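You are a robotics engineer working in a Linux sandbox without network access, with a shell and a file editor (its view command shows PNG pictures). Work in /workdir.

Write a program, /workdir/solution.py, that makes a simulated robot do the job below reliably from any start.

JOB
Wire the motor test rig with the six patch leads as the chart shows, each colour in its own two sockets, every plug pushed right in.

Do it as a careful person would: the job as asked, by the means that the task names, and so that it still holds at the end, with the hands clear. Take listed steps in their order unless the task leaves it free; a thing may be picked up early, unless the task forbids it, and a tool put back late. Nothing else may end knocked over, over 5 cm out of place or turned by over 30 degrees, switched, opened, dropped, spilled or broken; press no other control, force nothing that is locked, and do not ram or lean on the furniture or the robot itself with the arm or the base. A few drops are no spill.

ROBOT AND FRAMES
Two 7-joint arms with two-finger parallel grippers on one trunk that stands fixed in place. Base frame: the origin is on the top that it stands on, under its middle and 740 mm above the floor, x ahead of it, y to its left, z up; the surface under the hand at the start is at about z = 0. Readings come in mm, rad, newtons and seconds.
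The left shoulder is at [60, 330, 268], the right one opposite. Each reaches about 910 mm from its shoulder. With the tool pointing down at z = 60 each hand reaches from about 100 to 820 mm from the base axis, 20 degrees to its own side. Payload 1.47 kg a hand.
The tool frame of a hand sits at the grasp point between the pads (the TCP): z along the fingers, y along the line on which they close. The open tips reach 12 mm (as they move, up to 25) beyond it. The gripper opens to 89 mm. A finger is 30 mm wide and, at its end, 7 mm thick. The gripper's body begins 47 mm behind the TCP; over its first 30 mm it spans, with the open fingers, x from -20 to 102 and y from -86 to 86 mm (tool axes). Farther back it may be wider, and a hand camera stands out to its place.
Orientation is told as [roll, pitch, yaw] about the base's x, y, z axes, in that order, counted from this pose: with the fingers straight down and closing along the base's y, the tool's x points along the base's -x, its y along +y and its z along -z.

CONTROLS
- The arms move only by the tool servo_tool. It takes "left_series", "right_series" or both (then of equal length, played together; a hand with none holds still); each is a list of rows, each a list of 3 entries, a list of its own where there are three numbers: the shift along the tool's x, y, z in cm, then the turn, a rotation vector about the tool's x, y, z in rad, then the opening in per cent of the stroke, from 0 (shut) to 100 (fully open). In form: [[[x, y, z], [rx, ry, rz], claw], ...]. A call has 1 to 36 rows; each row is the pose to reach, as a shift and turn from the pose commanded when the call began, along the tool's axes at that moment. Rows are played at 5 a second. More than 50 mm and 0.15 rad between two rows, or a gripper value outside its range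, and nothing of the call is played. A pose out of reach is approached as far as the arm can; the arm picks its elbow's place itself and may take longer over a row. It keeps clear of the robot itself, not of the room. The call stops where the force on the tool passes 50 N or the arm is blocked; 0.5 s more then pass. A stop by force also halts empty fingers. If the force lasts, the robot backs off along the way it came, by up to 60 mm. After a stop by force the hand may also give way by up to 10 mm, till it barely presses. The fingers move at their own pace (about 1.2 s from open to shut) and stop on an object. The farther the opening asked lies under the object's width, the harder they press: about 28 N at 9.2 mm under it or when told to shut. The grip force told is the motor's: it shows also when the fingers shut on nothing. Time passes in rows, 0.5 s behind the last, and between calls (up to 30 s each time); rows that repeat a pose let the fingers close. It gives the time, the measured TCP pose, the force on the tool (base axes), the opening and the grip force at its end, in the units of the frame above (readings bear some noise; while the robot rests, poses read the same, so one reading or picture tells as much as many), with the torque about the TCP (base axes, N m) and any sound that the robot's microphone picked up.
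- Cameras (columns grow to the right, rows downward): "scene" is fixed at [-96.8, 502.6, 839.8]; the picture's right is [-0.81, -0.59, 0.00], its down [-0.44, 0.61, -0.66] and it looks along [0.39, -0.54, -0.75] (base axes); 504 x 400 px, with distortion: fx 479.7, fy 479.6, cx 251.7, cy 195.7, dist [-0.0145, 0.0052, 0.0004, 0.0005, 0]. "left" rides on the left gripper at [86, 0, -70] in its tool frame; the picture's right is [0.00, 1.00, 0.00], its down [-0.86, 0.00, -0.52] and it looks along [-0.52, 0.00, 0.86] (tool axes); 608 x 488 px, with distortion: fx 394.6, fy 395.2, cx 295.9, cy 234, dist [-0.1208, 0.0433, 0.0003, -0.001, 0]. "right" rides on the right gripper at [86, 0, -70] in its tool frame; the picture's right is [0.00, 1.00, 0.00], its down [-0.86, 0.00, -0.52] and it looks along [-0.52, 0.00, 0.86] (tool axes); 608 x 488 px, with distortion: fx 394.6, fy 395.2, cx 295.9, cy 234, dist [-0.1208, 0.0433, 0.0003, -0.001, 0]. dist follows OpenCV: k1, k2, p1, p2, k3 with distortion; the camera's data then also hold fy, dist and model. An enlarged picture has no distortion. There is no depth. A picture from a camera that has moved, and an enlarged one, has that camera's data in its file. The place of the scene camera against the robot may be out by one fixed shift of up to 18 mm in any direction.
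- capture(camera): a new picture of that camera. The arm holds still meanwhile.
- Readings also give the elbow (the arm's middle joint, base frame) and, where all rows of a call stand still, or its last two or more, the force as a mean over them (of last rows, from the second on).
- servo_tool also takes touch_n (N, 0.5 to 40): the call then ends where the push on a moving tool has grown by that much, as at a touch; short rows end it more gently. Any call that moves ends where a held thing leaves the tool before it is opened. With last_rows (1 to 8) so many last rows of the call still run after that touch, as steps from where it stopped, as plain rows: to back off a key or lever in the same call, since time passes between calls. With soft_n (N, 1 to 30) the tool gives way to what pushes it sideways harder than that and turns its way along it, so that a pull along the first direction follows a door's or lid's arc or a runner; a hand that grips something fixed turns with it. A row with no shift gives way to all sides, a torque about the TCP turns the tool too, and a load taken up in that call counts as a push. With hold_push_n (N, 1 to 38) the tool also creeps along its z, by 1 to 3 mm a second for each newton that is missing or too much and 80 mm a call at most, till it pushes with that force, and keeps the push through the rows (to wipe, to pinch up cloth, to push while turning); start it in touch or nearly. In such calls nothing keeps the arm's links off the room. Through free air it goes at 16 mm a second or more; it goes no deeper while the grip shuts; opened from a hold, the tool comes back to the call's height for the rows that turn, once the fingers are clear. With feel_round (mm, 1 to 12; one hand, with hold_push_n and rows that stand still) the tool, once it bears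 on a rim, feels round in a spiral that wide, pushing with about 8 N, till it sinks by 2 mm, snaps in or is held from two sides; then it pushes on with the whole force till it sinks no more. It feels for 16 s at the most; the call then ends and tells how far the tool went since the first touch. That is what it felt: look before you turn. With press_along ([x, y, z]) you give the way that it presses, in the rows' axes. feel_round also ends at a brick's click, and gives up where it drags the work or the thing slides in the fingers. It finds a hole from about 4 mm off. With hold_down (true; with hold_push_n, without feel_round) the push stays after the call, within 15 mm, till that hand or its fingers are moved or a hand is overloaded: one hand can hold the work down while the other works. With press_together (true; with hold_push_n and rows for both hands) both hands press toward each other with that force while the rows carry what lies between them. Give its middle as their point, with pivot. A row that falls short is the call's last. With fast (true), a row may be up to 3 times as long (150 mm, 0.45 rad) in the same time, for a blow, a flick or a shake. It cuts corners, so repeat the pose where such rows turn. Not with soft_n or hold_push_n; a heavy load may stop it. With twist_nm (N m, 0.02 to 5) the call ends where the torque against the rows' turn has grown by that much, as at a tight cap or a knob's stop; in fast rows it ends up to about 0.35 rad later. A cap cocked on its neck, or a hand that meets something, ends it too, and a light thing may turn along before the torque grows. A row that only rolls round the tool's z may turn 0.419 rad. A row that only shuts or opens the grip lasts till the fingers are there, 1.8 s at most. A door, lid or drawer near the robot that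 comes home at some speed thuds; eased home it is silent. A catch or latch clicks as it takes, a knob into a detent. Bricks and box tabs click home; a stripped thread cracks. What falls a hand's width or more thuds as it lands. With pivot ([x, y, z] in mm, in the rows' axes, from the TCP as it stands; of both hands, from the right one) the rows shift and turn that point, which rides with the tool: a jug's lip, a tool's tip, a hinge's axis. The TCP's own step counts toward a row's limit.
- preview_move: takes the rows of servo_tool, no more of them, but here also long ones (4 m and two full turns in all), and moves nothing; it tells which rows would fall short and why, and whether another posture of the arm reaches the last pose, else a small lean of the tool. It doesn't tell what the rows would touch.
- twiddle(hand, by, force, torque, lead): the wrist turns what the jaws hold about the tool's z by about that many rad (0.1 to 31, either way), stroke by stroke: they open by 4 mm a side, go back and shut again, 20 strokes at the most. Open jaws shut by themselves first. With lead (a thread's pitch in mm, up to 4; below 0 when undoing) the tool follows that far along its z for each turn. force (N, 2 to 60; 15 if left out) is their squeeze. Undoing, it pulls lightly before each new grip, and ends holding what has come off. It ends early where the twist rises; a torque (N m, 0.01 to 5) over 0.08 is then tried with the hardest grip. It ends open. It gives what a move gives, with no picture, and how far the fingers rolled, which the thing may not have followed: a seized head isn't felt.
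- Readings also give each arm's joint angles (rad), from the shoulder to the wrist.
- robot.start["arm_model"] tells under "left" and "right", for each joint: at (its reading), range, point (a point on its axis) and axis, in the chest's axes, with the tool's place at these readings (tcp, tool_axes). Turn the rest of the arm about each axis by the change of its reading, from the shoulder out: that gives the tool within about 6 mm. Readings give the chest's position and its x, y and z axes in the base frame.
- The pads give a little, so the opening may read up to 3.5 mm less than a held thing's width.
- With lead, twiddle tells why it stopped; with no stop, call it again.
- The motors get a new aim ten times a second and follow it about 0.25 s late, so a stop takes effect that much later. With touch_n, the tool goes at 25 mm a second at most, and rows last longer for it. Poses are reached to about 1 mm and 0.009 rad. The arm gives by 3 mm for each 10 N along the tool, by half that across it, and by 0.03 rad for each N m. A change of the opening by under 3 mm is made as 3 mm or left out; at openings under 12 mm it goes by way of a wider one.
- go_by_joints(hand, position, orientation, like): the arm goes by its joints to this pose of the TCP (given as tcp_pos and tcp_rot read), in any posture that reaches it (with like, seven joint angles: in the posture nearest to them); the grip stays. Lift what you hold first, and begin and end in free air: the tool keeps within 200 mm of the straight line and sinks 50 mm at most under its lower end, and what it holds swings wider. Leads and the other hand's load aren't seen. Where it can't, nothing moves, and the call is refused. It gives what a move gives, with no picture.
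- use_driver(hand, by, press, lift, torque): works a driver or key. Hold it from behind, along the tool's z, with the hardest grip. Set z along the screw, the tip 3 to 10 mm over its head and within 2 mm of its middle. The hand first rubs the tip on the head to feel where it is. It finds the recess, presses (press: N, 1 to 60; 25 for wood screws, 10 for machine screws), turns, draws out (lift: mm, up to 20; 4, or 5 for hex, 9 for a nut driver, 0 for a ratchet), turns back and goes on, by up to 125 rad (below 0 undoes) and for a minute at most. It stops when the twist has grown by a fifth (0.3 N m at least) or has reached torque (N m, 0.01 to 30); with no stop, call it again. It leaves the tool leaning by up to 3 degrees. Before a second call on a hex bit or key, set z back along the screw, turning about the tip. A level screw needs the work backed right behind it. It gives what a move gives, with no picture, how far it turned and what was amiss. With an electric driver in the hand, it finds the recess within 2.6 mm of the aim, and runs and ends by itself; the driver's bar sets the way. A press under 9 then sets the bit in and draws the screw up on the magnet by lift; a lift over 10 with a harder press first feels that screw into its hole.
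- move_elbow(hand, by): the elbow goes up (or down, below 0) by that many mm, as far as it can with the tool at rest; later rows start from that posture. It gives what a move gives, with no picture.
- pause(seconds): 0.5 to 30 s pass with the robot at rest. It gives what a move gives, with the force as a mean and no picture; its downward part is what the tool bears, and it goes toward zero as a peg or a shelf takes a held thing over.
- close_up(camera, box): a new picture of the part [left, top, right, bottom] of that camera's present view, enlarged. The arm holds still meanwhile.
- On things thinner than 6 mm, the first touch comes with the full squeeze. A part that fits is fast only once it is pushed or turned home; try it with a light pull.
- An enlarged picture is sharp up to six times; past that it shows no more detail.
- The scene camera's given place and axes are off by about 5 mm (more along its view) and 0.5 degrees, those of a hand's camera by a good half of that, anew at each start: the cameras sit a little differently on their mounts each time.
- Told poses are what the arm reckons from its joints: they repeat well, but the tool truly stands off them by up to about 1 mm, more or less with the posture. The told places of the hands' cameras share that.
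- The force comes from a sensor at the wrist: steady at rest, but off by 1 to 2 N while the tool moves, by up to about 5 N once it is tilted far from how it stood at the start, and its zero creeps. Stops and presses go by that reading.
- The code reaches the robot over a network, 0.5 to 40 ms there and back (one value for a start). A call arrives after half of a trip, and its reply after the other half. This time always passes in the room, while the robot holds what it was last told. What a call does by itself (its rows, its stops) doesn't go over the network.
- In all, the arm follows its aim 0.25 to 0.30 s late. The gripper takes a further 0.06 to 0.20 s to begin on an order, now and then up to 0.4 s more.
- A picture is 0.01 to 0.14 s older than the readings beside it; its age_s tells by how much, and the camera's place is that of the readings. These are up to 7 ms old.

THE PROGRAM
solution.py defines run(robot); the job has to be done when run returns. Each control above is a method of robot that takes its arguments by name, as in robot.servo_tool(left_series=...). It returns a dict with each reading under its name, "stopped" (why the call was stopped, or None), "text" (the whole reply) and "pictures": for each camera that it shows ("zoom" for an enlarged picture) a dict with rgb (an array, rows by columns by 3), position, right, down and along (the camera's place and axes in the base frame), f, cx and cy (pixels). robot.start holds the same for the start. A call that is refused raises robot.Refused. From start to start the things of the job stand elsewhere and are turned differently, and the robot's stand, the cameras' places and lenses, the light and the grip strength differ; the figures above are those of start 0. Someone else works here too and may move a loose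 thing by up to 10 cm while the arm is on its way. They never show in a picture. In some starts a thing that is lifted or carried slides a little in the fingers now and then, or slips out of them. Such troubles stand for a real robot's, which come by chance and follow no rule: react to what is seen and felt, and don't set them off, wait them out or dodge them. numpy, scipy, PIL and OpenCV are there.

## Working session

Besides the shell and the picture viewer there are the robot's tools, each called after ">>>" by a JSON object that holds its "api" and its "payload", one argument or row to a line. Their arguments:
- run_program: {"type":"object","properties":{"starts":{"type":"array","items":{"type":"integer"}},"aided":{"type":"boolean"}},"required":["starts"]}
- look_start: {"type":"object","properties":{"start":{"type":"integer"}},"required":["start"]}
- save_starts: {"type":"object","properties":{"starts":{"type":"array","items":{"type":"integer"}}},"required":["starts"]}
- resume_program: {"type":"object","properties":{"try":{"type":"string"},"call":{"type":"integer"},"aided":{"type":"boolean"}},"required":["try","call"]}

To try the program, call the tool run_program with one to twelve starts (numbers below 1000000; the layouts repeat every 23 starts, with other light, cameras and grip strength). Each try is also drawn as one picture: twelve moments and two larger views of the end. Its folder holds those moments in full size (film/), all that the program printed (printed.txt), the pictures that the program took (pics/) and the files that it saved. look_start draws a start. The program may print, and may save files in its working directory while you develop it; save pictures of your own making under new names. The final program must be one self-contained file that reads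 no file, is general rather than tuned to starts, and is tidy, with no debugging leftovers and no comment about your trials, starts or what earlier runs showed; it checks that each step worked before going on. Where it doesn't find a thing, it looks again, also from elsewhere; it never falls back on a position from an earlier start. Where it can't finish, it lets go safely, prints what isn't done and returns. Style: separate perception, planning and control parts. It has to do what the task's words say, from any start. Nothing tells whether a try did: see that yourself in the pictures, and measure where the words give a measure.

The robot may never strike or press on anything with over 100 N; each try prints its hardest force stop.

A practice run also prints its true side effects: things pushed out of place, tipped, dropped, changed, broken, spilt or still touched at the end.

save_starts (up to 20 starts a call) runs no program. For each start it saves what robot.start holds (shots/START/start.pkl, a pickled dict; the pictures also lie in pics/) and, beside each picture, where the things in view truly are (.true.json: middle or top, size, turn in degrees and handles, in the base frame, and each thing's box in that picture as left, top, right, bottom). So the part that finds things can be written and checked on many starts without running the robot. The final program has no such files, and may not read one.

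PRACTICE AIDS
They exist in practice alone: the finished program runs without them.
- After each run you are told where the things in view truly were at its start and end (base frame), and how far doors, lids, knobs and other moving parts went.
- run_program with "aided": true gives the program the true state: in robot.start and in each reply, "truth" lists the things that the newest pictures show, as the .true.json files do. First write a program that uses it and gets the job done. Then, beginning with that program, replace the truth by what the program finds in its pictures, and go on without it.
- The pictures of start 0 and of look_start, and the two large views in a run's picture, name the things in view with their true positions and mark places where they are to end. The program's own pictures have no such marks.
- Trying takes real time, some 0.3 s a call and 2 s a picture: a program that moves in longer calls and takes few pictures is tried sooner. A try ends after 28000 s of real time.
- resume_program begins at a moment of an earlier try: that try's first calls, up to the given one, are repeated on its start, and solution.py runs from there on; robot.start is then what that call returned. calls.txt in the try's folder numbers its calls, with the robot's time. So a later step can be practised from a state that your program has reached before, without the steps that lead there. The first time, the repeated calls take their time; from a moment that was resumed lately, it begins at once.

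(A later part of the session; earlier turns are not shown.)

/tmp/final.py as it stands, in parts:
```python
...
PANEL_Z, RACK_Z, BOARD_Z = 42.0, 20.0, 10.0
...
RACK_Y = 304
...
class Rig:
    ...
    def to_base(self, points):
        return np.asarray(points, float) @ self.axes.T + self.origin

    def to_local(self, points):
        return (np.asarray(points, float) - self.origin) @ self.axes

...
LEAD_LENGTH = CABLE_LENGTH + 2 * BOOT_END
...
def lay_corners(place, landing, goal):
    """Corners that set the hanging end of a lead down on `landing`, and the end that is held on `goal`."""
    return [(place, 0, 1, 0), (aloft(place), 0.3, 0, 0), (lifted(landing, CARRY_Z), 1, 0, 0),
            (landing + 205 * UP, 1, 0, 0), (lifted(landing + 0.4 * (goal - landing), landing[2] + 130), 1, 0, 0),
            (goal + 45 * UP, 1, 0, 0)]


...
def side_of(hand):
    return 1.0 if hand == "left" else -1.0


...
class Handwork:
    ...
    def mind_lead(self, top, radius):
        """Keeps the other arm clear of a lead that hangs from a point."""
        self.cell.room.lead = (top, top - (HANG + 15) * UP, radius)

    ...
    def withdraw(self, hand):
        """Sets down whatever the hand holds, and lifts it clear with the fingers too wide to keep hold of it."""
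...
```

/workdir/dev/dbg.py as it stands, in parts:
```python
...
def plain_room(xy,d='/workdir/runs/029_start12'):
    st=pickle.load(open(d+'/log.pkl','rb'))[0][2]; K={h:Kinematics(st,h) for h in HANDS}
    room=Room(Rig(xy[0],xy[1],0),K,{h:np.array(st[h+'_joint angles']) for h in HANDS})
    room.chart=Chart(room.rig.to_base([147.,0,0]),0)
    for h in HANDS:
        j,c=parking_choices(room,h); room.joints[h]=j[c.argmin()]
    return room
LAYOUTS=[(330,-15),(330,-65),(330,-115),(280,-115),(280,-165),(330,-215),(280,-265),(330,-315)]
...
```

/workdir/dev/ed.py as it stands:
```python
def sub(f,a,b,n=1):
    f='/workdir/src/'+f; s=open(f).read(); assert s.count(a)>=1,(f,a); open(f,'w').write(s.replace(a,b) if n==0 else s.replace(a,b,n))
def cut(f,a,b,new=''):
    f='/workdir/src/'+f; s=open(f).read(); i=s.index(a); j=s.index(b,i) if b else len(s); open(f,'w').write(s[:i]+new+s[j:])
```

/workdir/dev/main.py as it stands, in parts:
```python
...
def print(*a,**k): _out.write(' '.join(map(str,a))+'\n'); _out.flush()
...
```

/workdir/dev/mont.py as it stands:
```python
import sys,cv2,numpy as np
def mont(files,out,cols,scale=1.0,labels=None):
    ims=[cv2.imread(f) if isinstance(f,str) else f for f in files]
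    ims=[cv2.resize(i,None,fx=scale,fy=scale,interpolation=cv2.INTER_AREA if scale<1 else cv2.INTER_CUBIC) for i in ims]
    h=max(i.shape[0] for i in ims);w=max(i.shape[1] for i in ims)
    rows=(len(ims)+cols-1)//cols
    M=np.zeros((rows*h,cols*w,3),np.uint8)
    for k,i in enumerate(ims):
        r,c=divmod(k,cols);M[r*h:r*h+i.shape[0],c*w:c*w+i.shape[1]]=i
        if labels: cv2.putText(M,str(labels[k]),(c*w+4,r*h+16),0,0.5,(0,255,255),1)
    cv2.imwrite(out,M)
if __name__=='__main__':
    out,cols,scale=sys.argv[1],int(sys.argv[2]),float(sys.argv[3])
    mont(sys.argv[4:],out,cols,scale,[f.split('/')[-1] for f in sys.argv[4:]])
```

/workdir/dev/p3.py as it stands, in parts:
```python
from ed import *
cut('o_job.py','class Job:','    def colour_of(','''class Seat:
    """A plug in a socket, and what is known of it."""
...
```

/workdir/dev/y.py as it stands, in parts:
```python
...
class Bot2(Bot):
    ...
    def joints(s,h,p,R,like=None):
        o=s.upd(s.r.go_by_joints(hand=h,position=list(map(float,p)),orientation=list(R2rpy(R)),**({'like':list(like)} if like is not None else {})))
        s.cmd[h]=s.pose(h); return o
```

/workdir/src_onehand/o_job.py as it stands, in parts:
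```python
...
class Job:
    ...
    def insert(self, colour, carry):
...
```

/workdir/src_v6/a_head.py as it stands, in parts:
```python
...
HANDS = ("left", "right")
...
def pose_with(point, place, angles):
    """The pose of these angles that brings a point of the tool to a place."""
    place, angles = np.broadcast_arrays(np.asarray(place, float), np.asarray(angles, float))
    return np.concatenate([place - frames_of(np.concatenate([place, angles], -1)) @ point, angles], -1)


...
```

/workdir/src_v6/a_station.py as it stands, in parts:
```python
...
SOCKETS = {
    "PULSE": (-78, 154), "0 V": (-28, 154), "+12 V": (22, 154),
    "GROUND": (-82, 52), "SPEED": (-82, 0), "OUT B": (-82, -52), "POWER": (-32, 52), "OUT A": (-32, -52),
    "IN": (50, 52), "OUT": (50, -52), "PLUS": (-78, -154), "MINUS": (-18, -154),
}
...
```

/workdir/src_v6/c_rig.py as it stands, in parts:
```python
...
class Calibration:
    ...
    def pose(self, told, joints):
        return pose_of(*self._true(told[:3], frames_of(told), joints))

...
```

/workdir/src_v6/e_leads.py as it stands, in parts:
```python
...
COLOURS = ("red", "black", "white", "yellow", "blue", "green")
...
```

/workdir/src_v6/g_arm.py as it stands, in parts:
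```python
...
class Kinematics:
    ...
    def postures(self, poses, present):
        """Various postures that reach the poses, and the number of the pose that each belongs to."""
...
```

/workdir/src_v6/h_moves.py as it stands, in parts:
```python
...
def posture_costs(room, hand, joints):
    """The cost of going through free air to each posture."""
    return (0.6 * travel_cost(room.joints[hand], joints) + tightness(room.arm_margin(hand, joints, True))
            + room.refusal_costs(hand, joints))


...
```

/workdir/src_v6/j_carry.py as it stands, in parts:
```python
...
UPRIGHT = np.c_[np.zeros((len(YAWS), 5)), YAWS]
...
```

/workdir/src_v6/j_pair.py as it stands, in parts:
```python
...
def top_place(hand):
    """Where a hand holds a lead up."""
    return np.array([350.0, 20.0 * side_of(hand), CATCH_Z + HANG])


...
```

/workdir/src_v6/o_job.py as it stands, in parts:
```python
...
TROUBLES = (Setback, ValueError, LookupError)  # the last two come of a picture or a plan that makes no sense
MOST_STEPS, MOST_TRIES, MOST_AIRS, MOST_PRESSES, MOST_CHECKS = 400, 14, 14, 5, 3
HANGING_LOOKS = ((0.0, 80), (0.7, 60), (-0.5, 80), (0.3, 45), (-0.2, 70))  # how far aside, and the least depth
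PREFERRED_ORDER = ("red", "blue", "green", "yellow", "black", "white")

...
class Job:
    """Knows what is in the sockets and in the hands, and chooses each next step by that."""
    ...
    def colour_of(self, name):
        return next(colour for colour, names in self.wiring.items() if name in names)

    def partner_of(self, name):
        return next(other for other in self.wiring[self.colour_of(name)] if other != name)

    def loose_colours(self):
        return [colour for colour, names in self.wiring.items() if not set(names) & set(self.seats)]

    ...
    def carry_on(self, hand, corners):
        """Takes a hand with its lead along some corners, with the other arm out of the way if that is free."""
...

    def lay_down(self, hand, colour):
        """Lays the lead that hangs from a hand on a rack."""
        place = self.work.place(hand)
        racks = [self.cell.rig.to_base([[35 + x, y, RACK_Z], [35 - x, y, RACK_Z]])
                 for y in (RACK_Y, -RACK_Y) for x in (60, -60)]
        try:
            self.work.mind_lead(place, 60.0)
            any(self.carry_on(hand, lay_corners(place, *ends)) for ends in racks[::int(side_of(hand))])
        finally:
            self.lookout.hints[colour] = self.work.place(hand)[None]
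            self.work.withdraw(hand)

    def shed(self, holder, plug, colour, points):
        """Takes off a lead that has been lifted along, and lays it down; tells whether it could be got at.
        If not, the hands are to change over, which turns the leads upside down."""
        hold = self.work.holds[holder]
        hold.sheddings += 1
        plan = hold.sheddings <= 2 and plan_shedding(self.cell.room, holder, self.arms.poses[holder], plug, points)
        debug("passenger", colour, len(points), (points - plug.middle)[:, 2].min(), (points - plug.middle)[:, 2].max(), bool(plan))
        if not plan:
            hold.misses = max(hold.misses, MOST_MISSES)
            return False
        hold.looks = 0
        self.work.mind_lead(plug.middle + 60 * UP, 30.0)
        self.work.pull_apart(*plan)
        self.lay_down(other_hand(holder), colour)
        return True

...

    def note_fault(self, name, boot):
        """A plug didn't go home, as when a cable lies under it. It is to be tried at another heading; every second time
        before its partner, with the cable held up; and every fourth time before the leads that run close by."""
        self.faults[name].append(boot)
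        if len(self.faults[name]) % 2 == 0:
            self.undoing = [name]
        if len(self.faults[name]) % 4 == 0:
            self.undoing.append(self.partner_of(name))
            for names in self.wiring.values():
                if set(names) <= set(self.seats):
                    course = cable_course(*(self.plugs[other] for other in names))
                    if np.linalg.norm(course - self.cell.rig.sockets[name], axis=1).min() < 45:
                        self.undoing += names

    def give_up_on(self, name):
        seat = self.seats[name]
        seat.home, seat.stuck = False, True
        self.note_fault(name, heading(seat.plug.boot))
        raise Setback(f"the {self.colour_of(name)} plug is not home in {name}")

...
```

```bash
cd /workdir/dev; python3 - <<'E'
from ed import *
cut('o_job.py','    def note_fault(self, name, boot):','    def give_up_on',
'''    def can_cross(self, colour, name):
        """Whether a lead that is in its own two sockets is long enough to lie across another."""
        sockets = self.cell.rig.sockets
        return sum(np.linalg.norm(sockets[end] - sockets[name]) for end in self.wiring[colour]) < LEAD_LENGTH

    def note_fault(self, name, boot):
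        """A plug didn't go home, as when a cable lies under it. It is to be tried at another heading; every second time
        before its partner, with the cable held up; and every fourth time before the leads that may lie in its way."""
        self.faults[name].append(boot)
        if len(self.faults[name]) % 2 == 0:
            self.undoing = [name]
        if len(self.faults[name]) % 4 == 0:
            self.undoing.append(self.partner_of(name))
            for colour in dict.fromkeys(map(self.colour_of, reversed(self.seats))):
                if colour != self.colour_of(name) and self.can_cross(colour, name):
                    self.undoing += self.wiring[colour]

''')
cut('o_job.py','    def lay_down(self, hand, colour):','    def shed(',
'''    def lay_down(self, hand, colour):
        """Lays the lead that hangs from a hand on a rack, in the lane where fewer leads are known to lie."""
        rig, place, side = self.cell.rig, self.work.place(hand), side_of(hand)
        taken = [rig.to_local(self.lookout.hints[other])[:, 1] for other in self.loose_colours() if other != colour]
        near = sorted(side * (RACK_Y + LANES), key=lambda y: sum((np.abs(ys - y) < 30).any() for ys in taken))
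        lanes = [rig.to_base([[35 + x, y, RACK_Z], [35 - x, y, RACK_Z]])
                 for y in (*near, -side * RACK_Y) for x in (60 * side, -60 * side)]
        try:
            self.work.mind_lead(place, 60.0)
            any(self.carry_on(hand, lay_corners(place, *ends)) for ends in lanes)
        finally:
            self.lookout.hints[colour] = self.work.place(hand)[None]
            self.work.withdraw(hand)

''')
sub('o_job.py','= 400, 14, 14, 5, 3','= 400, 24, 14, 5, 3')
sub('o_job.py','PREFERRED_ORDER = (','LANES = np.array([-22.0, 22.0])  # from the middle of a rack\nPREFERRED_ORDER = (')
E
cd ..; python3 dev/final.py; cd dev; cat dbg.py | head -40; grep -n -B2 -A22 'def read_wiring\|def wiring' ../src/l_cell.py | head -60
```

```text
unused: ['run']
attrs never read: []
unused in telling {'points'}
unused in __init__ {'bend'}
3282 lines; over 120: 0 over 130: 0 max 120
import pickle,glob,time,sys,os
sys.path.insert(0,'/workdir/dev')
from mont import mont
for _f in sorted(glob.glob('/workdir/src/*.py')): exec(compile(open(_f).read(),_f,'exec'))
np.set_printoptions(precision=2,suppress=True,linewidth=200)
def draw_plug(view,plug,im=None,col=(0,255,0)):
    im=view.rgb[...,::-1].copy() if im is None else im
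    _,uv,n,l,parts=PlugFitter.outline(PlugFitter.__new__(PlugFitter),view,plug.origin[None],plug.frame[None],1.0)
    for p,w in zip(uv[0],l[0]):
        if w>0: cv2.circle(im,(int(round(p[0])),int(round(p[1]))),1,col,-1)
    return im
def load_run(d):
    """The recorder's log with the pixels put back (lazily)."""
    log=pickle.load(open(d+'/log.pkl','rb')); files=sorted((f for f in glob.glob(d+'/pics/*.png') if not f.split('/')[-1].startswith('000_')),key=lambda f:int(f.split('/')[-1].split('_')[0]))
    k=0
    for name,kw,o in log:
        if isinstance(o,str): continue
        for c,p in o['pictures'].items():
            if name=='start': p['file']=f'{d}/pics/000_{c}.png'
            elif k<len(files): p['file']=files[k]; k+=1
    return log
def pic(entry):
    p=dict(list(entry[2]['pictures'].values())[0]); p['rgb']=cv2.imread(p['file'])[...,::-1].copy(); return p
def run_views(d):
    """Calibrated views of a recorded run: rig, {log index: View}, log."""
    log=load_run(d); K={h:Kinematics(log[0][2],h) for h in HANDS}; q={}; at={}
    for i,e in enumerate(log):
        if isinstance(e[2],str): continue
        for h in HANDS:
            if h+'_joint angles' in e[2]: q[h]=np.array(e[2][h+'_joint angles'])
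        if e[0] in('capture','close_up') and e[1]['camera'] in HANDS: at[i]=(e[1]['camera'],q[e[1]['camera']])
    if not os.path.exists(d+'/cal2.pkl'):
        place=pickle.load(open(d+'/cal.pkl','rb'))[0]; rig=Rig(*place); looks=[]
        for i,(h,j) in at.items():
            if log[i][0]=='capture':
                p=pic(log[i]); seen=sight_sockets(View(p),rig)
                if len(seen)>=5: looks.append((h,j,p,seen))
        rig,cal,mis=calibrate(looks,rig,K); pickle.dump((rig.place,{h:c.errors for h,c in cal.items()}),open(d+'/cal2.pkl','wb')); print(d,rig.place,round(mis,2),len(looks))
    place,err=pickle.load(open(d+'/cal2.pkl','rb')); cal={h:Calibration(K[h],err[h]) for h in HANDS}
    def view(i): v=cal[at[i][0]].view(pic(log[i]),at[i][1]); v.hand,v.joints=at[i]; return v
118-        self.room = Room(rig, self.arms.kinematics, self.arms.joints)
119-
120:    def read_wiring(self):
121-        """Finds the chart, and reads from it the two sockets of each colour."""
122-        guess, views = Chart(self.rig.to_base([180.0, 0.0, 0.0]), self.rig.place[2]), []
123-        points = guess.drawn(grid([-150, 0, 140], [-230, 0, 230]))
124-        for _ in range(4):
125-            views.append(self.arms.view(self.aim_camera(points, 480.0, toward=-guess.facing, unlike=views)))
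126-            chart, share = locate_chart(views[-1], self.rig)
127-            wiring = read_chart(views[-1], chart) if share > 0.8 else None
128-            if wiring:
129-                self.room.chart = chart
130-                return wiring
131-        raise Setback("the chart can't be read")
```

```bash
cd /workdir/dev; cat > t5.py <<'E'
from dbg import *
import types
wiring={'red':('+12 V','IN'),'black':('0 V','GROUND'),'white':('PULSE','SPEED'),'yellow':('POWER','OUT'),'blue':('OUT A','PLUS'),'green':('OUT B','MINUS')}
rng=np.random.default_rng(0)
for xy in LAYOUTS:
  for hand in HANDS:
    room=plain_room(xy)
    poses=pose_with(np.zeros(3),top_place(hand),UPRIGHT[::3,3:])
    j,n=room.kinematics[hand].postures(poses,room.joints[hand]); k=(posture_costs(room,hand,j)+0.2*j[:,6]**2).argmin()
    room.joints[hand]=j[k]; pose=poses[n[k]]
    job=Job.__new__(Job); job.wiring=wiring; job.seats={}; job.faults={n:[] for n in SOCKETS}; job.undoing=[]
    job.cell=types.SimpleNamespace(rig=room.rig,room=room,park=lambda h:None); job.arms=types.SimpleNamespace(poses={hand:pose})
    ends=[]
    job.work=types.SimpleNamespace(place=lambda h:pose[:3],mind_lead=lambda *a:None,holds={},withdraw=lambda h:None,carry=lambda w:ends.append(room.rig.to_local(w[hand][-1][:3])))
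    job.lookout=types.SimpleNamespace(hints={c:room.rig.to_base([[0,side_of(hand)*(304+rng.choice([-25,25])),20]]) for c in COLOURS})
    job.lay_down(hand,'red'); print(xy,hand,ends)
for name in SOCKETS:
    job.seats={n:None for c in wiring for n in wiring[c]}
    for _ in range(4): job.note_fault(name,0.)
    print(name,job.undoing)
E
python3 t5.py
```

```text
(330, -15) left [array([-25., 326.,  65.])]
(330, -15) right [array([  95., -282.,   65.])]
(330, -65) left [array([-25., 282.,  65.])]
(330, -65) right [array([  95., -282.,   65.])]
(330, -115) left [array([-25., 282.,  65.])]
(330, -115) right [array([  95., -326.,   65.])]
(280, -115) left [array([-25., 326.,  65.])]
(280, -115) right [array([ -25., -326.,   65.])]
(280, -165) left [array([-25., 282.,  65.])]
(280, -165) right [array([ -25., -282.,   65.])]
(330, -215) left [array([-25., 282.,  65.])]
(330, -215) right [array([  95., -282.,   65.])]
(280, -265) left [array([-25., 282.,  65.])]
(280, -265) right [array([  95., -326.,   65.])]
(330, -315) left [array([-25., 282.,  65.])]
(330, -315) right [array([  95., -282.,   65.])]
PULSE ['PULSE', 'SPEED', '0 V', 'GROUND']
0 V ['0 V', 'GROUND', '+12 V', 'IN']
+12 V ['+12 V', 'IN', '0 V', 'GROUND']
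GROUND ['GROUND', '0 V', 'PULSE', 'SPEED']
SPEED ['SPEED', 'PULSE']
OUT B ['OUT B', 'MINUS', 'OUT A', 'PLUS']
POWER ['POWER', 'OUT', 'PULSE', 'SPEED', '0 V', 'GROUND', '+12 V', 'IN']
OUT A ['OUT A', 'PLUS', 'OUT B', 'MINUS', 'POWER', 'OUT']
IN ['IN', '+12 V', 'POWER', 'OUT']
OUT ['OUT', 'POWER']
PLUS ['PLUS', 'OUT A', 'OUT B', 'MINUS']
MINUS ['MINUS', 'OUT B', 'OUT A', 'PLUS']
```

```bash
cd /workdir; rm -rf src_v7; cp -r src src_v7; python3 dev/final.py >/dev/null; md5sum solution.py; df -h /workdir | tail -1
```

```text
d051853f29496de90547ca90a4ae404b  solution.py
/dev/vda        252G  7.5G   74G  10% /
```

>>> {"api": "run_program", "payload": {
  "starts": [152,139,141,144,147,150,153,154,156,158,159,160]
}}

```text
start 152: the program ran to its end; ended at 3506 s after 1940 calls; force stops 0; side effects: none; picture: runs/041_start152/film.png
truly, at the start (base frame, mm): red patch lead middle [306.0, 3.0, 31.0]; red banana plug middle [297.0, 4.0, 32.0], turned 160.0 degrees; red banana plug middle [337.0, 33.0, 26.0], turned -150.0 degrees; black patch lead middle [218.0, -88.0, 3.0]; black banana plug middle [128.0, -92.0, 12.0], turned 49.0 degrees; black banana plug middle [317.0, -84.0, 15.0], turned -171.0 degrees; white patch lead middle [330.0, -15.0, 24.0]; white banana plug middle [230.0, -11.0, 24.0], turned 0.0 degrees; white banana plug middle [430.0, -11.0, 24.0], turned 180.0 degrees; yellow patch lead middle [330.0, -623.0, 24.0]; yellow banana plug middle [230.0, -619.0, 24.0], turned 0.0 degrees; yellow banana plug middle [430.0, -619.0, 24.0], turned 180.0 degrees; blue patch lead middle [122.0, -599.0, 11.0]; blue banana plug middle [44.0, -614.0, 10.0], turned -146.0 degrees; blue banana plug middle [218.0, -588.0, 25.0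], turned -171.0 degrees; green patch lead middle [226.0, -669.0, 21.0]
truly, at the end (base frame, mm): red patch lead middle [347.0, -207.0, 58.0]; red banana plug middle [376.0, -261.0, 46.0], turned 151.0 degrees; red banana plug middle [351.0, -165.0, 46.0], turned -105.0 degrees; black patch lead middle [276.0, -215.0, 46.0]; black banana plug middle [251.0, -265.0, 46.0], turned -31.0 degrees; black banana plug middle [302.0, -165.0, 46.0], turned -89.0 degrees; white patch lead middle [211.0, -238.0, 58.0]; white banana plug middle [249.0, -164.0, 46.0], turned -133.0 degrees; white banana plug middle [244.0, -313.0, 46.0], turned 149.0 degrees; yellow patch lead middle [332.0, -296.0, 53.0]; yellow banana plug middle [301.0, -260.0, 46.0], turned 44.0 degrees; yellow banana plug middle [376.0, -365.0, 46.0], turned 150.0 degrees; blue patch lead middle [291.0, -402.0, 62.0]; blue banana plug middle [301.0, -369.0, 46.0], turned -25.0 degrees; blue banana plug middle [255.0, -466.0, 46.0], turned 47.0 degrees; green patch lead middle [253.0, -442.0, 49.0]
Setback: there is no plug in POWER
Setback: the pin didn't go into the socket
Setback: the pin didn't go into the socket
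Setback: the pin didn't go into the socket
Setback: something stops the fingers 10 mm too high
Setback: the left arm has no way to the plug
Setback: the left arm has no way to the plug
Setback: there is no plug in OUT A
Setback: no way to take the white lead
All six leads are plugged in as the chart shows.

start 139: the program ran to its end; ended at 2887 s after 1619 calls; force stops 0; side effects: none; picture: runs/041_start139/film.png
truly, at the start (base frame, mm): red patch lead middle [268.0, 319.0, 24.0]; red banana plug middle [176.0, 317.0, 9.0], turned 74.0 degrees; red banana plug middle [369.0, 315.0, 26.0], turned 179.0 degrees; black patch lead middle [424.0, 253.0, 22.0]; black banana plug middle [327.0, 254.0, 25.0], turned 55.0 degrees; black banana plug middle [513.0, 263.0, 9.0], turned -89.0 degrees; white patch lead middle [330.0, 285.0, 24.0]; white banana plug middle [230.0, 289.0, 24.0], turned 0.0 degrees; white banana plug middle [430.0, 289.0, 24.0], turned 180.0 degrees; yellow patch lead middle [330.0, -323.0, 24.0]; yellow banana plug middle [230.0, -319.0, 24.0], turned -1.0 degrees; yellow banana plug middle [430.0, -319.0, 24.0], turned 180.0 degrees; blue patch lead middle [324.0, -358.0, 26.0]; blue banana plug middle [297.0, -317.0, 26.0], turned -90.0 degrees; blue banana plug middle [346.0, -294.0, 26.0], turned -89.0 degrees; green patch lead middle [423.0, -384.0, 30.0]
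truly, at the end (base frame, mm): red patch lead middle [385.0, 88.0, 69.0]; red banana plug middle [383.0, 39.0, 46.0], turned 36.0 degrees; red banana plug middle [356.0, 139.0, 46.0], turned -4.0 degrees; black patch lead middle [292.0, 88.0, 59.0]; black banana plug middle [304.0, 136.0, 46.0], turned -58.0 degrees; black banana plug middle [249.0, 41.0, 46.0], turned 76.0 degrees; white patch lead middle [222.0, 62.0, 63.0]; white banana plug middle [247.0, -11.0, 46.0], turned 100.0 degrees; white banana plug middle [249.0, 136.0, 46.0], turned -135.0 degrees; yellow patch lead middle [346.0, -24.0, 47.0]; yellow banana plug middle [302.0, 36.0, 46.0], turned -10.0 degrees; yellow banana plug middle [379.0, -63.0, 46.0], turned 112.0 degrees; blue patch lead middle [242.0, -88.0, 49.0]; blue banana plug middle [294.0, -68.0, 46.0], turned -165.0 degrees; blue banana plug middle [252.0, -165.0, 46.0], turned 90.0 degrees; green patch lead middle [252.0, -143.0, 48.0]
Setback: the fingers shut to 0.0 mm
Setback: the left hand can't turn the lead
Setback: there is no plug in OUT
Setback: no way to take the hanging yellow plug
Setback: no way to take the hanging yellow plug
Setback: no way to take the hanging yellow plug
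Setback: the right hand can't turn the lead
Setback: there is no plug in POWER
Setback: the yellow plug doesn't hang where it should
Setback: the left arm has no way to the plug
Setback: the yellow plug doesn't hang where it should
Setback: the yellow plug doesn't hang where it should
Setback: there is no plug in POWER
Setback: the yellow plug doesn't hang where it should
Setback: the pin didn't go into the socket
All six leads are plugged in as the chart shows.

start 141: the program ran to its end; ended at 1597 s after 969 calls; force stops 0; side effects: none; picture: runs/041_start141/film.png
truly, at the start (base frame, mm): red patch lead middle [330.0, 279.0, 24.0]; red banana plug middle [230.0, 283.0, 24.0], turned 0.0 degrees; red banana plug middle [430.0, 283.0, 24.0], turned 180.0 degrees; black patch lead middle [390.0, 198.0, 19.0]; black banana plug middle [315.0, 212.0, 26.0], turned 85.0 degrees; black banana plug middle [475.0, 162.0, 6.0], turned 145.0 degrees; white patch lead middle [268.0, 225.0, 29.0]; white banana plug middle [180.0, 235.0, 10.0], turned 102.0 degrees; white banana plug middle [368.0, 217.0, 27.0], turned 177.0 degrees; yellow patch lead middle [253.0, -355.0, 24.0]; yellow banana plug middle [161.0, -328.0, 8.0], turned -68.0 degrees; yellow banana plug middle [351.0, -348.0, 26.0], turned -163.0 degrees; blue patch lead middle [297.0, -365.0, 27.0]; blue banana plug middle [247.0, -395.0, 26.0], turned -150.0 degrees; blue banana plug middle [347.0, -335.0, 35.0], turned 7.0 degrees; green patch lead middle [436.0, -401.0, 21.0]
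truly, at the end (base frame, mm): red patch lead middle [406.0, 42.0, 61.0]; red banana plug middle [382.0, -10.0, 46.0], turned 60.0 degrees; red banana plug middle [354.0, 85.0, 46.0], turned -60.0 degrees; black patch lead middle [262.0, 39.0, 56.0]; black banana plug middle [245.0, -10.0, 46.0], turned 137.0 degrees; black banana plug middle [298.0, 90.0, 46.0], turned 162.0 degrees; white patch lead middle [224.0, 14.0, 58.0]; white banana plug middle [244.0, -64.0, 46.0], turned 160.0 degrees; white banana plug middle [248.0, 89.0, 46.0], turned 175.0 degrees; yellow patch lead middle [358.0, -44.0, 56.0]; yellow banana plug middle [382.0, -114.0, 46.0], turned 56.0 degrees; yellow banana plug middle [302.0, -14.0, 46.0], turned -17.0 degrees; blue patch lead middle [282.0, -187.0, 61.0]; blue banana plug middle [295.0, -120.0, 46.0], turned -134.0 degrees; blue banana plug middle [256.0, -221.0, 46.0], turned -25.0 degrees; green patch lead middle [299.0, -168.0, 48.0]
All six leads are plugged in as the chart shows.

start 144: the program ran to its end; ended at 2719 s after 1625 calls; force stops 2, the hardest at 50 N; side effects: none; picture: runs/041_start144/film.png
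truly, at the start (base frame, mm): red patch lead middle [335.0, 204.0, 29.0]; red banana plug middle [298.0, 205.0, 28.0], turned 92.0 degrees; red banana plug middle [351.0, 222.0, 29.0], turned 100.0 degrees; black patch lead middle [257.0, 139.0, 23.0]; black banana plug middle [161.0, 137.0, 7.0], turned 57.0 degrees; black banana plug middle [357.0, 128.0, 26.0], turned 176.0 degrees; white patch lead middle [255.0, 179.0, 23.0]; white banana plug middle [169.0, 176.0, 8.0], turned -56.0 degrees; white banana plug middle [355.0, 192.0, 28.0], turned -171.0 degrees; yellow patch lead middle [274.0, -404.0, 29.0]; yellow banana plug middle [190.0, -393.0, 7.0], turned -44.0 degrees; yellow banana plug middle [374.0, -400.0, 27.0], turned -175.0 degrees; blue patch lead middle [341.0, -426.0, 34.0]; blue banana plug middle [305.0, -415.0, 26.0], turned 22.0 degrees; blue banana plug middle [335.0, -384.0, 33.0], turned -134.0 degrees; green patch lead middle [267.0, -463.0, 30.0]
truly, at the end (base frame, mm): red patch lead middle [371.0, 3.0, 50.0]; red banana plug middle [354.0, 42.0, 46.0], turned 54.0 degrees; red banana plug middle [382.0, -60.0, 46.0], turned 50.0 degrees; black patch lead middle [315.0, -19.0, 66.0]; black banana plug middle [252.0, -63.0, 46.0], turned 2.0 degrees; black banana plug middle [306.0, 38.0, 46.0], turned -16.0 degrees; white patch lead middle [216.0, -38.0, 53.0]; white banana plug middle [245.0, -113.0, 46.0], turned 137.0 degrees; white banana plug middle [249.0, 37.0, 46.0], turned -148.0 degrees; yellow patch lead middle [343.0, -105.0, 47.0]; yellow banana plug middle [383.0, -165.0, 46.0], turned 29.0 degrees; yellow banana plug middle [300.0, -66.0, 46.0], turned -60.0 degrees; blue patch lead middle [239.0, -217.0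, 39.0]; blue banana plug middle [297.0, -171.0, 46.0], turned -105.0 degrees; blue banana plug middle [248.0, -268.0, 46.0], turned 162.0 degrees; green patch lead middle [276.0, -208.0, 60.0]
Setback: the fingers shut to 0.0 mm
Setback: the yellow plug is not home in POWER
Setback: there is no plug in OUT
Setback: the yellow plug is not home in POWER
Setback: the yellow plug is not home in POWER
Setback: the yellow plug is not home in POWER
Setback: the fingers shut to 0.0 mm
Setback: the pin didn't go into the socket
Setback: the pin didn't go into the socket
Setback: the left hand fell 16 mm and 1.00 rad short: stopped in row 5 (left hand): the held thing left the tool; the commanded pose is now the measured one
All six leads are plugged in as the chart shows.

start 147: the program ran to its end; ended at 1622 s after 995 calls; force stops 0; side effects: none; picture: runs/041_start147/film.png
truly, at the start (base frame, mm): red patch lead middle [309.0, 290.0, 26.0]; red banana plug middle [208.0, 289.0, 24.0], turned 15.0 degrees; red banana plug middle [409.0, 286.0, 38.0], turned 178.0 degrees; black patch lead middle [412.0, 177.0, 18.0]; black banana plug middle [315.0, 203.0, 26.0], turned -18.0 degrees; black banana plug middle [482.0, 153.0, 6.0], turned 56.0 degrees; white patch lead middle [426.0, 211.0, 21.0]; white banana plug middle [334.0, 243.0, 26.0], turned -29.0 degrees; white banana plug middle [499.0, 221.0, 13.0], turned -75.0 degrees; yellow patch lead middle [387.0, -382.0, 24.0]; yellow banana plug middle [306.0, -365.0, 32.0], turned -72.0 degrees; yellow banana plug middle [483.0, -364.0, 8.0], turned -174.0 degrees; blue patch lead middle [347.0, -384.0, 31.0]; blue banana plug middle [298.0, -370.0, 26.0], turned -69.0 degrees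; blue banana plug middle [345.0, -343.0, 26.0], turned -92.0 degrees; green patch lead middle [330.0, -417.0, 24.0]
truly, at the end (base frame, mm): red patch lead middle [399.0, 36.0, 51.0]; red banana plug middle [352.0, 85.0, 46.0], turned -91.0 degrees; red banana plug middle [383.0, -11.0, 46.0], turned 31.0 degrees; black patch lead middle [305.0, 21.0, 44.0]; black banana plug middle [305.0, 86.0, 46.0], turned -49.0 degrees; black banana plug middle [250.0, -16.0, 46.0], turned -55.0 degrees; white patch lead middle [270.0, 10.0, 55.0]; white banana plug middle [255.0, 87.0, 46.0], turned -31.0 degrees; white banana plug middle [247.0, -62.0, 46.0], turned 106.0 degrees; yellow patch lead middle [341.0, -43.0, 56.0]; yellow banana plug middle [377.0, -115.0, 46.0], turned 147.0 degrees; yellow banana plug middle [301.0, -10.0, 46.0], turned 44.0 degrees; blue patch lead middle [287.0, -166.0, 44.0]; blue banana plug middle [297.0, -121.0, 46.0], turned -105.0 degrees; blue banana plug middle [249.0, -216.0, 46.0], turned 129.0 degrees; green patch lead middle [239.0, -196.0, 51.0]
Setback: the left hand can't turn the lead
Setback: the left hand can't turn the lead
Setback: the right arm has no way to get there
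Setback: no way to take the hanging blue plug
All six leads are plugged in as the chart shows.

start 150: the program ran to its end; ended at 2830 s after 1542 calls; force stops 1, the hardest at 50 N; side effects: none; picture: runs/041_start150/film.png
truly, at the start (base frame, mm): red patch lead middle [280.0, 79.0, 24.0]; red banana plug middle [180.0, 83.0, 24.0], turned 0.0 degrees; red banana plug middle [380.0, 83.0, 24.0], turned 180.0 degrees; black patch lead middle [345.0, 11.0, 22.0]; black banana plug middle [264.0, 13.0, 26.0], turned 93.0 degrees; black banana plug middle [428.0, -37.0, 19.0], turned 112.0 degrees; white patch lead middle [413.0, 44.0, 19.0]; white banana plug middle [314.0, 58.0, 26.0], turned -12.0 degrees; white banana plug middle [486.0, 58.0, 6.0], turned -34.0 degrees; yellow patch lead middle [265.0, -649.0, 18.0]; yellow banana plug middle [211.0, -688.0, 6.0], turned -110.0 degrees; yellow banana plug middle [304.0, -586.0, 26.0], turned 9.0 degrees; blue patch lead middle [278.0, -557.0, 24.0]; blue banana plug middle [251.0, -558.0, 25.0], turned 120.0 degrees; blue banana plug middle [304.0, -542.0, 26.0], turned 8.0 degrees; green patch lead middle [182.0, -617.0, 23.0]
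truly, at the end (base frame, mm): red patch lead middle [354.0, -148.0, 65.0]; red banana plug middle [306.0, -111.0, 46.0], turned -1.0 degrees; red banana plug middle [333.0, -211.0, 46.0], turned 32.0 degrees; black patch lead middle [269.0, -171.0, 64.0]; black banana plug middle [202.0, -212.0, 46.0], turned 13.0 degrees; black banana plug middle [256.0, -112.0, 46.0], turned -18.0 degrees; white patch lead middle [220.0, -184.0, 64.0]; white banana plug middle [201.0, -263.0, 46.0], turned 29.0 degrees; white banana plug middle [199.0, -113.0, 46.0], turned -147.0 degrees; yellow patch lead middle [294.0, -270.0, 65.0]; yellow banana plug middle [334.0, -317.0, 46.0], turned 7.0 degrees; yellow banana plug middle [248.0, -217.0, 46.0], turned -89.0 degrees; blue patch lead middle [212.0, -377.0, 47.0]; blue banana plug middle [199.0, -416.0, 46.0], turned 133.0 degrees; blue banana plug middle [248.0, -321.0, 46.0], turned -84.0 degrees; green patch lead middle [228.0, -375.0, 51.0]
Setback: no way to take the hanging blue plug
Setback: no way to take the hanging blue plug
Setback: there is no plug in POWER
Setback: the green plug is not home in MINUS
Setback: no way to take the hanging green plug
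All six leads are plugged in as the chart shows.

start 153: the program ran to its end; ended at 2014 s after 1175 calls; force stops 2, the hardest at 50 N; side effects: none; picture: runs/041_start153/film.png
truly, at the start (base frame, mm): red patch lead middle [280.0, 79.0, 24.0]; red banana plug middle [180.0, 83.0, 24.0], turned 0.0 degrees; red banana plug middle [380.0, 83.0, 24.0], turned 180.0 degrees; black patch lead middle [221.0, -17.0, 26.0]; black banana plug middle [129.0, -25.0, 8.0], turned 73.0 degrees; black banana plug middle [322.0, -21.0, 26.0], turned 177.0 degrees; white patch lead middle [188.0, 27.0, 27.0]; white banana plug middle [89.0, 14.0, 6.0], turned 31.0 degrees; white banana plug middle [287.0, 38.0, 40.0], turned -171.0 degrees; yellow patch lead middle [215.0, -569.0, 22.0]; yellow banana plug middle [117.0, -563.0, 7.0], turned 23.0 degrees; yellow banana plug middle [314.0, -582.0, 26.0], turned 170.0 degrees; blue patch lead middle [222.0, -504.0, 27.0]; blue banana plug middle [143.0, -499.0, 8.0], turned -45.0 degrees; blue banana plug middle [321.0, -496.0, 19.0], turned -178.0 degrees; green patch lead middle [174.0, -583.0, 20.0]
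truly, at the end (base frame, mm): red patch lead middle [352.0, -144.0, 69.0]; red banana plug middle [306.0, -112.0, 46.0], turned -19.0 degrees; red banana plug middle [332.0, -210.0, 46.0], turned 60.0 degrees; black patch lead middle [224.0, -171.0, 53.0]; black banana plug middle [255.0, -113.0, 46.0], turned -33.0 degrees; black banana plug middle [194.0, -213.0, 46.0], turned -177.0 degrees; white patch lead middle [164.0, -197.0, 57.0]; white banana plug middle [200.0, -115.0, 46.0], turned -120.0 degrees; white banana plug middle [194.0, -265.0, 46.0], turned 179.0 degrees; yellow patch lead middle [330.0, -244.0, 49.0]; yellow banana plug middle [252.0, -214.0, 46.0], turned -15.0 degrees; yellow banana plug middle [333.0, -314.0, 46.0], turned 41.0 degrees; blue patch lead middle [263.0, -363.0, 50.0]; blue banana plug middle [252.0, -317.0, 46.0], turned 5.0 degrees; blue banana plug middle [205.0, -416.0, 46.0], turned 45.0 degrees; green patch lead middle [246.0, -348.0, 71.0]
Setback: the right arm has no room to go on
Setback: the right arm has no way to the plug
Setback: the pin didn't go into the socket
Setback: no way to press the plug in OUT B
All six leads are plugged in as the chart shows.

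start 154: the program ran to its end; ended at 1848 s after 1089 calls; force stops 1, the hardest at 50 N; side effects: none; picture: runs/041_start154/film.png
truly, at the start (base frame, mm): red patch lead middle [285.0, 43.0, 33.0]; red banana plug middle [251.0, 48.0, 25.0], turned -149.0 degrees; red banana plug middle [305.0, 68.0, 26.0], turned 26.0 degrees; black patch lead middle [352.0, -15.0, 27.0]; black banana plug middle [253.0, -10.0, 26.0], turned -7.0 degrees; black banana plug middle [425.0, 7.0, 6.0], turned -83.0 degrees; white patch lead middle [365.0, 45.0, 25.0]; white banana plug middle [265.0, 44.0, 33.0], turned -4.0 degrees; white banana plug middle [440.0, 48.0, 10.0], turned 49.0 degrees; yellow patch lead middle [280.0, -573.0, 24.0]; yellow banana plug middle [180.0, -569.0, 24.0], turned 0.0 degrees; yellow banana plug middle [380.0, -569.0, 24.0], turned 180.0 degrees; blue patch lead middle [294.0, -555.0, 26.0]; blue banana plug middle [211.0, -596.0, 26.0], turned 21.0 degrees; blue banana plug middle [308.0, -539.0, 28.0], turned 66.0 degrees; green patch lead middle [194.0, -622.0, 21.0]
truly, at the end (base frame, mm): red patch lead middle [337.0, -181.0, 48.0]; red banana plug middle [305.0, -114.0, 46.0], turned -43.0 degrees; red banana plug middle [332.0, -210.0, 46.0], turned 58.0 degrees; black patch lead middle [235.0, -166.0, 46.0]; black banana plug middle [248.0, -111.0, 46.0], turned -175.0 degrees; black banana plug middle [199.0, -209.0, 46.0], turned 72.0 degrees; white patch lead middle [180.0, -198.0, 46.0]; white banana plug middle [198.0, -113.0, 46.0], turned -152.0 degrees; white banana plug middle [194.0, -266.0, 46.0], turned -169.0 degrees; yellow patch lead middle [319.0, -230.0, 51.0]; yellow banana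 plug middle [251.0, -211.0, 46.0], turned 30.0 degrees; blue patch lead middle [217.0, -384.0, 62.0]; blue banana plug middle [198.0, -418.0, 46.0], turned 170.0 degrees; green patch lead middle [249.0, -365.0, 60.0]; green banana plug middle [195.0, -320.0, 46.0], turned -136.0 degrees; green banana plug middle [266.0, -418.0, 46.0], turned 10.0 degrees
Setback: the red plug is not home in IN
Setback: something stops the fingers 8 mm too high
All six leads are plugged in as the chart shows.

start 156: the program ran to its end; ended at 2656 s after 1593 calls; force stops 2, the hardest at 50 N; side effects: none; picture: runs/041_start156/film.png
truly, at the start (base frame, mm): red patch lead middle [330.0, 129.0, 24.0]; red banana plug middle [230.0, 133.0, 24.0], turned 0.0 degrees; red banana plug middle [430.0, 133.0, 24.0], turned 180.0 degrees; black patch lead middle [330.0, 41.0, 24.0]; black banana plug middle [230.0, 45.0, 24.0], turned 0.0 degrees; black banana plug middle [430.0, 45.0, 24.0], turned 180.0 degrees; white patch lead middle [229.0, 97.0, 21.0]; white banana plug middle [131.0, 93.0, 6.0], turned 31.0 degrees; white banana plug middle [328.0, 107.0, 27.0], turned -173.0 degrees; yellow patch lead middle [213.0, -501.0, 30.0]; yellow banana plug middle [141.0, -512.0, 9.0], turned 178.0 degrees; yellow banana plug middle [312.0, -498.0, 27.0], turned 176.0 degrees; blue patch lead middle [220.0, -450.0, 7.0]; blue banana plug middle [124.0, -458.0, 7.0], turned 64.0 degrees; blue banana plug middle [320.0, -453.0, 21.0], turned 180.0 degrees; green patch lead middle [218.0, -584.0, 25.0]
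truly, at the end (base frame, mm): red patch lead middle [416.0, -105.0, 46.0]; red banana plug middle [383.0, -161.0, 46.0], turned 32.0 degrees; red banana plug middle [356.0, -61.0, 46.0], turned -1.0 degrees; black patch lead middle [255.0, -100.0, 49.0]; black banana plug middle [302.0, -65.0, 46.0], turned -90.0 degrees; black banana plug middle [246.0, -159.0, 46.0], turned 114.0 degrees; white patch lead middle [227.0, -146.0, 71.0]; white banana plug middle [245.0, -212.0, 46.0], turned 136.0 degrees; white banana plug middle [250.0, -65.0, 46.0], turned -114.0 degrees; yellow patch lead middle [343.0, -183.0, 46.0]; yellow banana plug middle [301.0, -161.0, 46.0], turned 37.0 degrees; yellow banana plug middle [380.0, -263.0, 46.0], turned 89.0 degrees; blue patch lead middle [268.0, -313.0, 52.0]; blue banana plug middle [249.0, -366.0, 46.0], turned 135.0 degrees; blue banana plug middle [301.0, -270.0, 46.0], turned -45.0 degrees; green patch lead middle [277.0, -331.0, 51.0]
Setback: the right arm has no way to get there
Setback: the right arm has no way to get there
Setback: the right arm has no way to get there
Setback: the right arm has no way to get there
Setback: the right arm has no way to get there
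Setback: the right arm has no way to get there
Setback: the right arm has no way to get there
Setback: the right arm has no way to get there
Setback: the right arm has no way to get there
Setback: the right arm has no way to get there
Setback: the right arm has no way to get there
Setback: there is no plug in OUT A
Setback: the right arm has no way to the plug
Setback: the yellow plug is not home in POWER
Setback: the yellow plug is not home in POWER
Setback: the pin didn't go into the socket
Setback: the plug has turned too far in the fingers
All six leads are plugged in as the chart shows.

start 158: the program ran to its end; ended at 2270 s after 1388 calls; force stops 1, the hardest at 50 N; side effects: none; picture: runs/041_start158/film.png
truly, at the start (base frame, mm): red patch lead middle [222.0, 182.0, 23.0]; red banana plug middle [133.0, 160.0, 7.0], turned -1.0 degrees; red banana plug middle [319.0, 205.0, 22.0], turned -170.0 degrees; black patch lead middle [347.0, 76.0, 15.0]; black banana plug middle [266.0, 101.0, 25.0], turned -79.0 degrees; black banana plug middle [438.0, 94.0, 6.0], turned -98.0 degrees; white patch lead middle [198.0, 142.0, 23.0]; white banana plug middle [129.0, 119.0, 9.0], turned -140.0 degrees; white banana plug middle [296.0, 153.0, 26.0], turned 179.0 degrees; yellow patch lead middle [407.0, -438.0, 17.0]; yellow banana plug middle [327.0, -471.0, 28.0], turned 43.0 degrees; yellow banana plug middle [478.0, -471.0, 6.0], turned -165.0 degrees; blue patch lead middle [302.0, -495.0, 23.0]; blue banana plug middle [247.0, -468.0, 26.0], turned -79.0 degrees; blue banana plug middle [303.0, -444.0, 26.0], turned -15.0 degrees; green patch lead middle [286.0, -587.0, 4.0]
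truly, at the end (base frame, mm): red patch lead middle [345.0, -43.0, 51.0]; red banana plug middle [306.0, -11.0, 46.0], turned -2.0 degrees; red banana plug middle [334.0, -112.0, 46.0], turned 16.0 degrees; black patch lead middle [235.0, -60.0, 46.0]; black banana plug middle [248.0, -11.0, 46.0], turned -176.0 degrees; black banana plug middle [202.0, -113.0, 46.0], turned 0.0 degrees; white patch lead middle [180.0, -95.0, 52.0]; white banana plug middle [198.0, -13.0, 46.0], turned -154.0 degrees; white banana plug middle [194.0, -166.0, 46.0], turned -168.0 degrees; yellow patch lead middle [301.0, -182.0, 55.0]; yellow banana plug middle [249.0, -117.0, 46.0], turned -78.0 degrees; yellow banana plug middle [330.0, -213.0, 46.0], turned 91.0 degrees; blue patch lead middle [250.0, -262.0, 54.0]; blue banana plug middle [205.0, -317.0, 46.0], turned 34.0 degrees; blue banana plug middle [252.0, -218.0, 46.0], turned -14.0 degrees; green patch lead middle [247.0, -249.0, 58.0]
Setback: the left arm has no way to the plug
Setback: the right arm has no room to go on
Setback: the right arm has no way to get there
Setback: the left hand fell 96 mm and 0.28 rad short: stopped in row 8 (left hand): the held thing left the tool; the commanded pose is now the measured one
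Setback: the black plug is not home in 0 V
All six leads are plugged in as the chart shows.

start 159: the program ran to its end; ended at 5191 s after 3001 calls; force stops 5, the hardest at 50 N; side effects: none; picture: runs/041_start159/film.png
truly, at the start (base frame, mm): red patch lead middle [334.0, 209.0, 23.0]; red banana plug middle [302.0, 202.0, 28.0], turned 56.0 degrees; red banana plug middle [353.0, 224.0, 26.0], turned 80.0 degrees; black patch lead middle [355.0, 190.0, 38.0]; black banana plug middle [357.0, 174.0, 37.0], turned 75.0 degrees; black banana plug middle [357.0, 185.0, 26.0], turned 158.0 degrees; white patch lead middle [264.0, 173.0, 28.0]; white banana plug middle [175.0, 176.0, 8.0], turned -48.0 degrees; white banana plug middle [363.0, 186.0, 37.0], turned -172.0 degrees; yellow patch lead middle [402.0, -427.0, 22.0]; yellow banana plug middle [310.0, -409.0, 25.0], turned -42.0 degrees; yellow banana plug middle [489.0, -418.0, 7.0], turned -140.0 degrees; blue patch lead middle [312.0, -336.0, 8.0]; blue banana plug middle [214.0, -346.0, 14.0], turned 7.0 degrees; blue banana plug middle [395.0, -338.0, 10.0], turned 112.0 degrees; green patch lead middle [252.0, -456.0, 24.0]
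truly, at the end (base frame, mm): red patch lead middle [389.0, -15.0, 49.0]; red banana plug middle [356.0, 39.0, 46.0], turned 2.0 degrees; red banana plug middle [383.0, -60.0, 46.0], turned 45.0 degrees; black patch lead middle [295.0, -12.0, 51.0]; black banana plug middle [302.0, 35.0, 46.0], turned -90.0 degrees; black banana plug middle [252.0, -63.0, 46.0], turned -2.0 degrees; white patch lead middle [248.0, -39.0, 53.0]; white banana plug middle [250.0, 35.0, 46.0], turned -122.0 degrees; white banana plug middle [252.0, -114.0, 46.0], turned 16.0 degrees; yellow patch lead middle [325.0, -112.0, 50.0]; yellow banana plug middle [301.0, -65.0, 46.0], turned -28.0 degrees; yellow banana plug middle [376.0, -167.0, 46.0], turned -180.0 degrees; blue patch lead middle [267.0, -222.0, 53.0]; blue banana plug middle [301.0, -170.0, 46.0], turned -46.0 degrees; blue banana plug middle [249.0, -266.0, 46.0], turned 135.0 degrees; green patch lead middle [239.0, -238.0, 65.0]
Setback: the right hand fell 6 mm and 0.02 rad short: None
Setback: the lead slipped out of the fingers
Setback: the pin didn't go into the socket
Setback: the right hand fell 29 mm and 0.00 rad short: stopped in row 1 (right hand): the held thing left the tool; the commanded pose is now the measured one
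Setback: the left hand fell 5 mm and 0.02 rad short: None
Setback: the fingers shut to 0.0 mm
Setback: no way to take the white lead
Setback: the fingers shut to 0.0 mm
Setback: no way to take the white lead
Setback: there is no plug in POWER
Setback: the yellow plug is not home in POWER
Setback: the yellow plug is not home in POWER
Setback: the yellow plug is not home in POWER
Setback: the yellow plug is not home in POWER
Setback: the yellow plug is not home in POWER
Setback: the yellow plug is not home in POWER
Setback: the pin didn't go into the socket
Setback: no plug is to be seen on the hanging white lead
Setback: the fingers shut to 2.0 mm
Setback: the white plug doesn't hang where it should
Setback: the fingers shut to 0.0 mm
Setback: no plug is to be seen on the hanging white lead
Setback: the black plug doesn't hang where it should
Setback: the pin didn't go into the socket
Setback: the black plug is not home in 0 V
Setback: the plug has turned too far in the fingers
Setback: the black plug is not home in GROUND
Setback: the cable has come taut
All six leads are plugged in as the chart shows.

start 160: the program ran to its end; ended at 1777 s after 1063 calls; force stops 0; side effects: none; picture: runs/041_start160/film.png
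truly, at the start (base frame, mm): red patch lead middle [256.0, 128.0, 21.0]; red banana plug middle [164.0, 120.0, 8.0], turned -32.0 degrees; red banana plug middle [353.0, 155.0, 22.0], turned -164.0 degrees; black patch lead middle [388.0, 39.0, 26.0]; black banana plug middle [287.0, 29.0, 27.0], turned 6.0 degrees; black banana plug middle [476.0, 34.0, 8.0], turned 139.0 degrees; white patch lead middle [382.0, 106.0, 23.0]; white banana plug middle [307.0, 98.0, 26.0], turned 137.0 degrees; white banana plug middle [481.0, 98.0, 16.0], turned -173.0 degrees; yellow patch lead middle [226.0, -505.0, 27.0]; yellow banana plug middle [326.0, -513.0, 30.0], turned 175.0 degrees; blue patch lead middle [331.0, -492.0, 24.0]; blue banana plug middle [305.0, -512.0, 26.0], turned 62.0 degrees; blue banana plug middle [346.0, -484.0, 26.0], turned 162.0 degrees; green patch lead middle [263.0, -553.0, 23.0]; green banana plug middle [363.0, -553.0, 27.0], turned -174.0 degrees
truly, at the end (base frame, mm): red patch lead middle [376.0, -109.0, 56.0]; red banana plug middle [376.0, -162.0, 46.0], turned 163.0 degrees; red banana plug middle [356.0, -61.0, 46.0], turned 7.0 degrees; black patch lead middle [267.0, -129.0, 52.0]; black banana plug middle [305.0, -64.0, 46.0], turned -38.0 degrees; black banana plug middle [244.0, -162.0, 46.0], turned 170.0 degrees; white patch lead middle [253.0, -124.0, 69.0]; white banana plug middle [249.0, -64.0, 46.0], turned -134.0 degrees; white banana plug middle [247.0, -211.0, 46.0], turned 99.0 degrees; yellow patch lead middle [344.0, -203.0, 59.0]; yellow banana plug middle [296.0, -167.0, 46.0], turned -121.0 degrees; yellow banana plug middle [378.0, -264.0, 46.0], turned 120.0 degrees; blue patch lead middle [310.0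, -332.0, 52.0]; blue banana plug middle [255.0, -371.0, 46.0], turned -28.0 degrees; blue banana plug middle [302.0, -268.0, 46.0], turned -6.0 degrees; green patch lead middle [287.0, -312.0, 48.0]
Setback: the pin didn't go into the socket
Setback: the right arm has no room to go on
Setback: no plug is to be seen on the hanging yellow lead
All six leads are plugged in as the chart shows.
```

```bash
cd /workdir; ls runs/041_start139/film; python3 - <<'E'
import cv2,glob,sys
sys.path.insert(0,'dev')
from mont import mont
S=[152,139,141,144,147,150,153,154,156,158,159,160]
ims=[]
for s in S:
    f=sorted(glob.glob(f'runs/041_start{s}/film/*.png'))[-1]
    ims.append(cv2.imread(f))
print(ims[0].shape)
mont(ims,'view/a.png',4,0.8,S)
E
```

```text
00_0s.png
01_45s.png
02_133s.png
03_250s.png
04_417s.png
05_639s.png
06_984s.png
07_1215s.png
08_1496s.png
09_1856s.png
10_2538s.png
11_2887s.png
(400, 640, 3)
```

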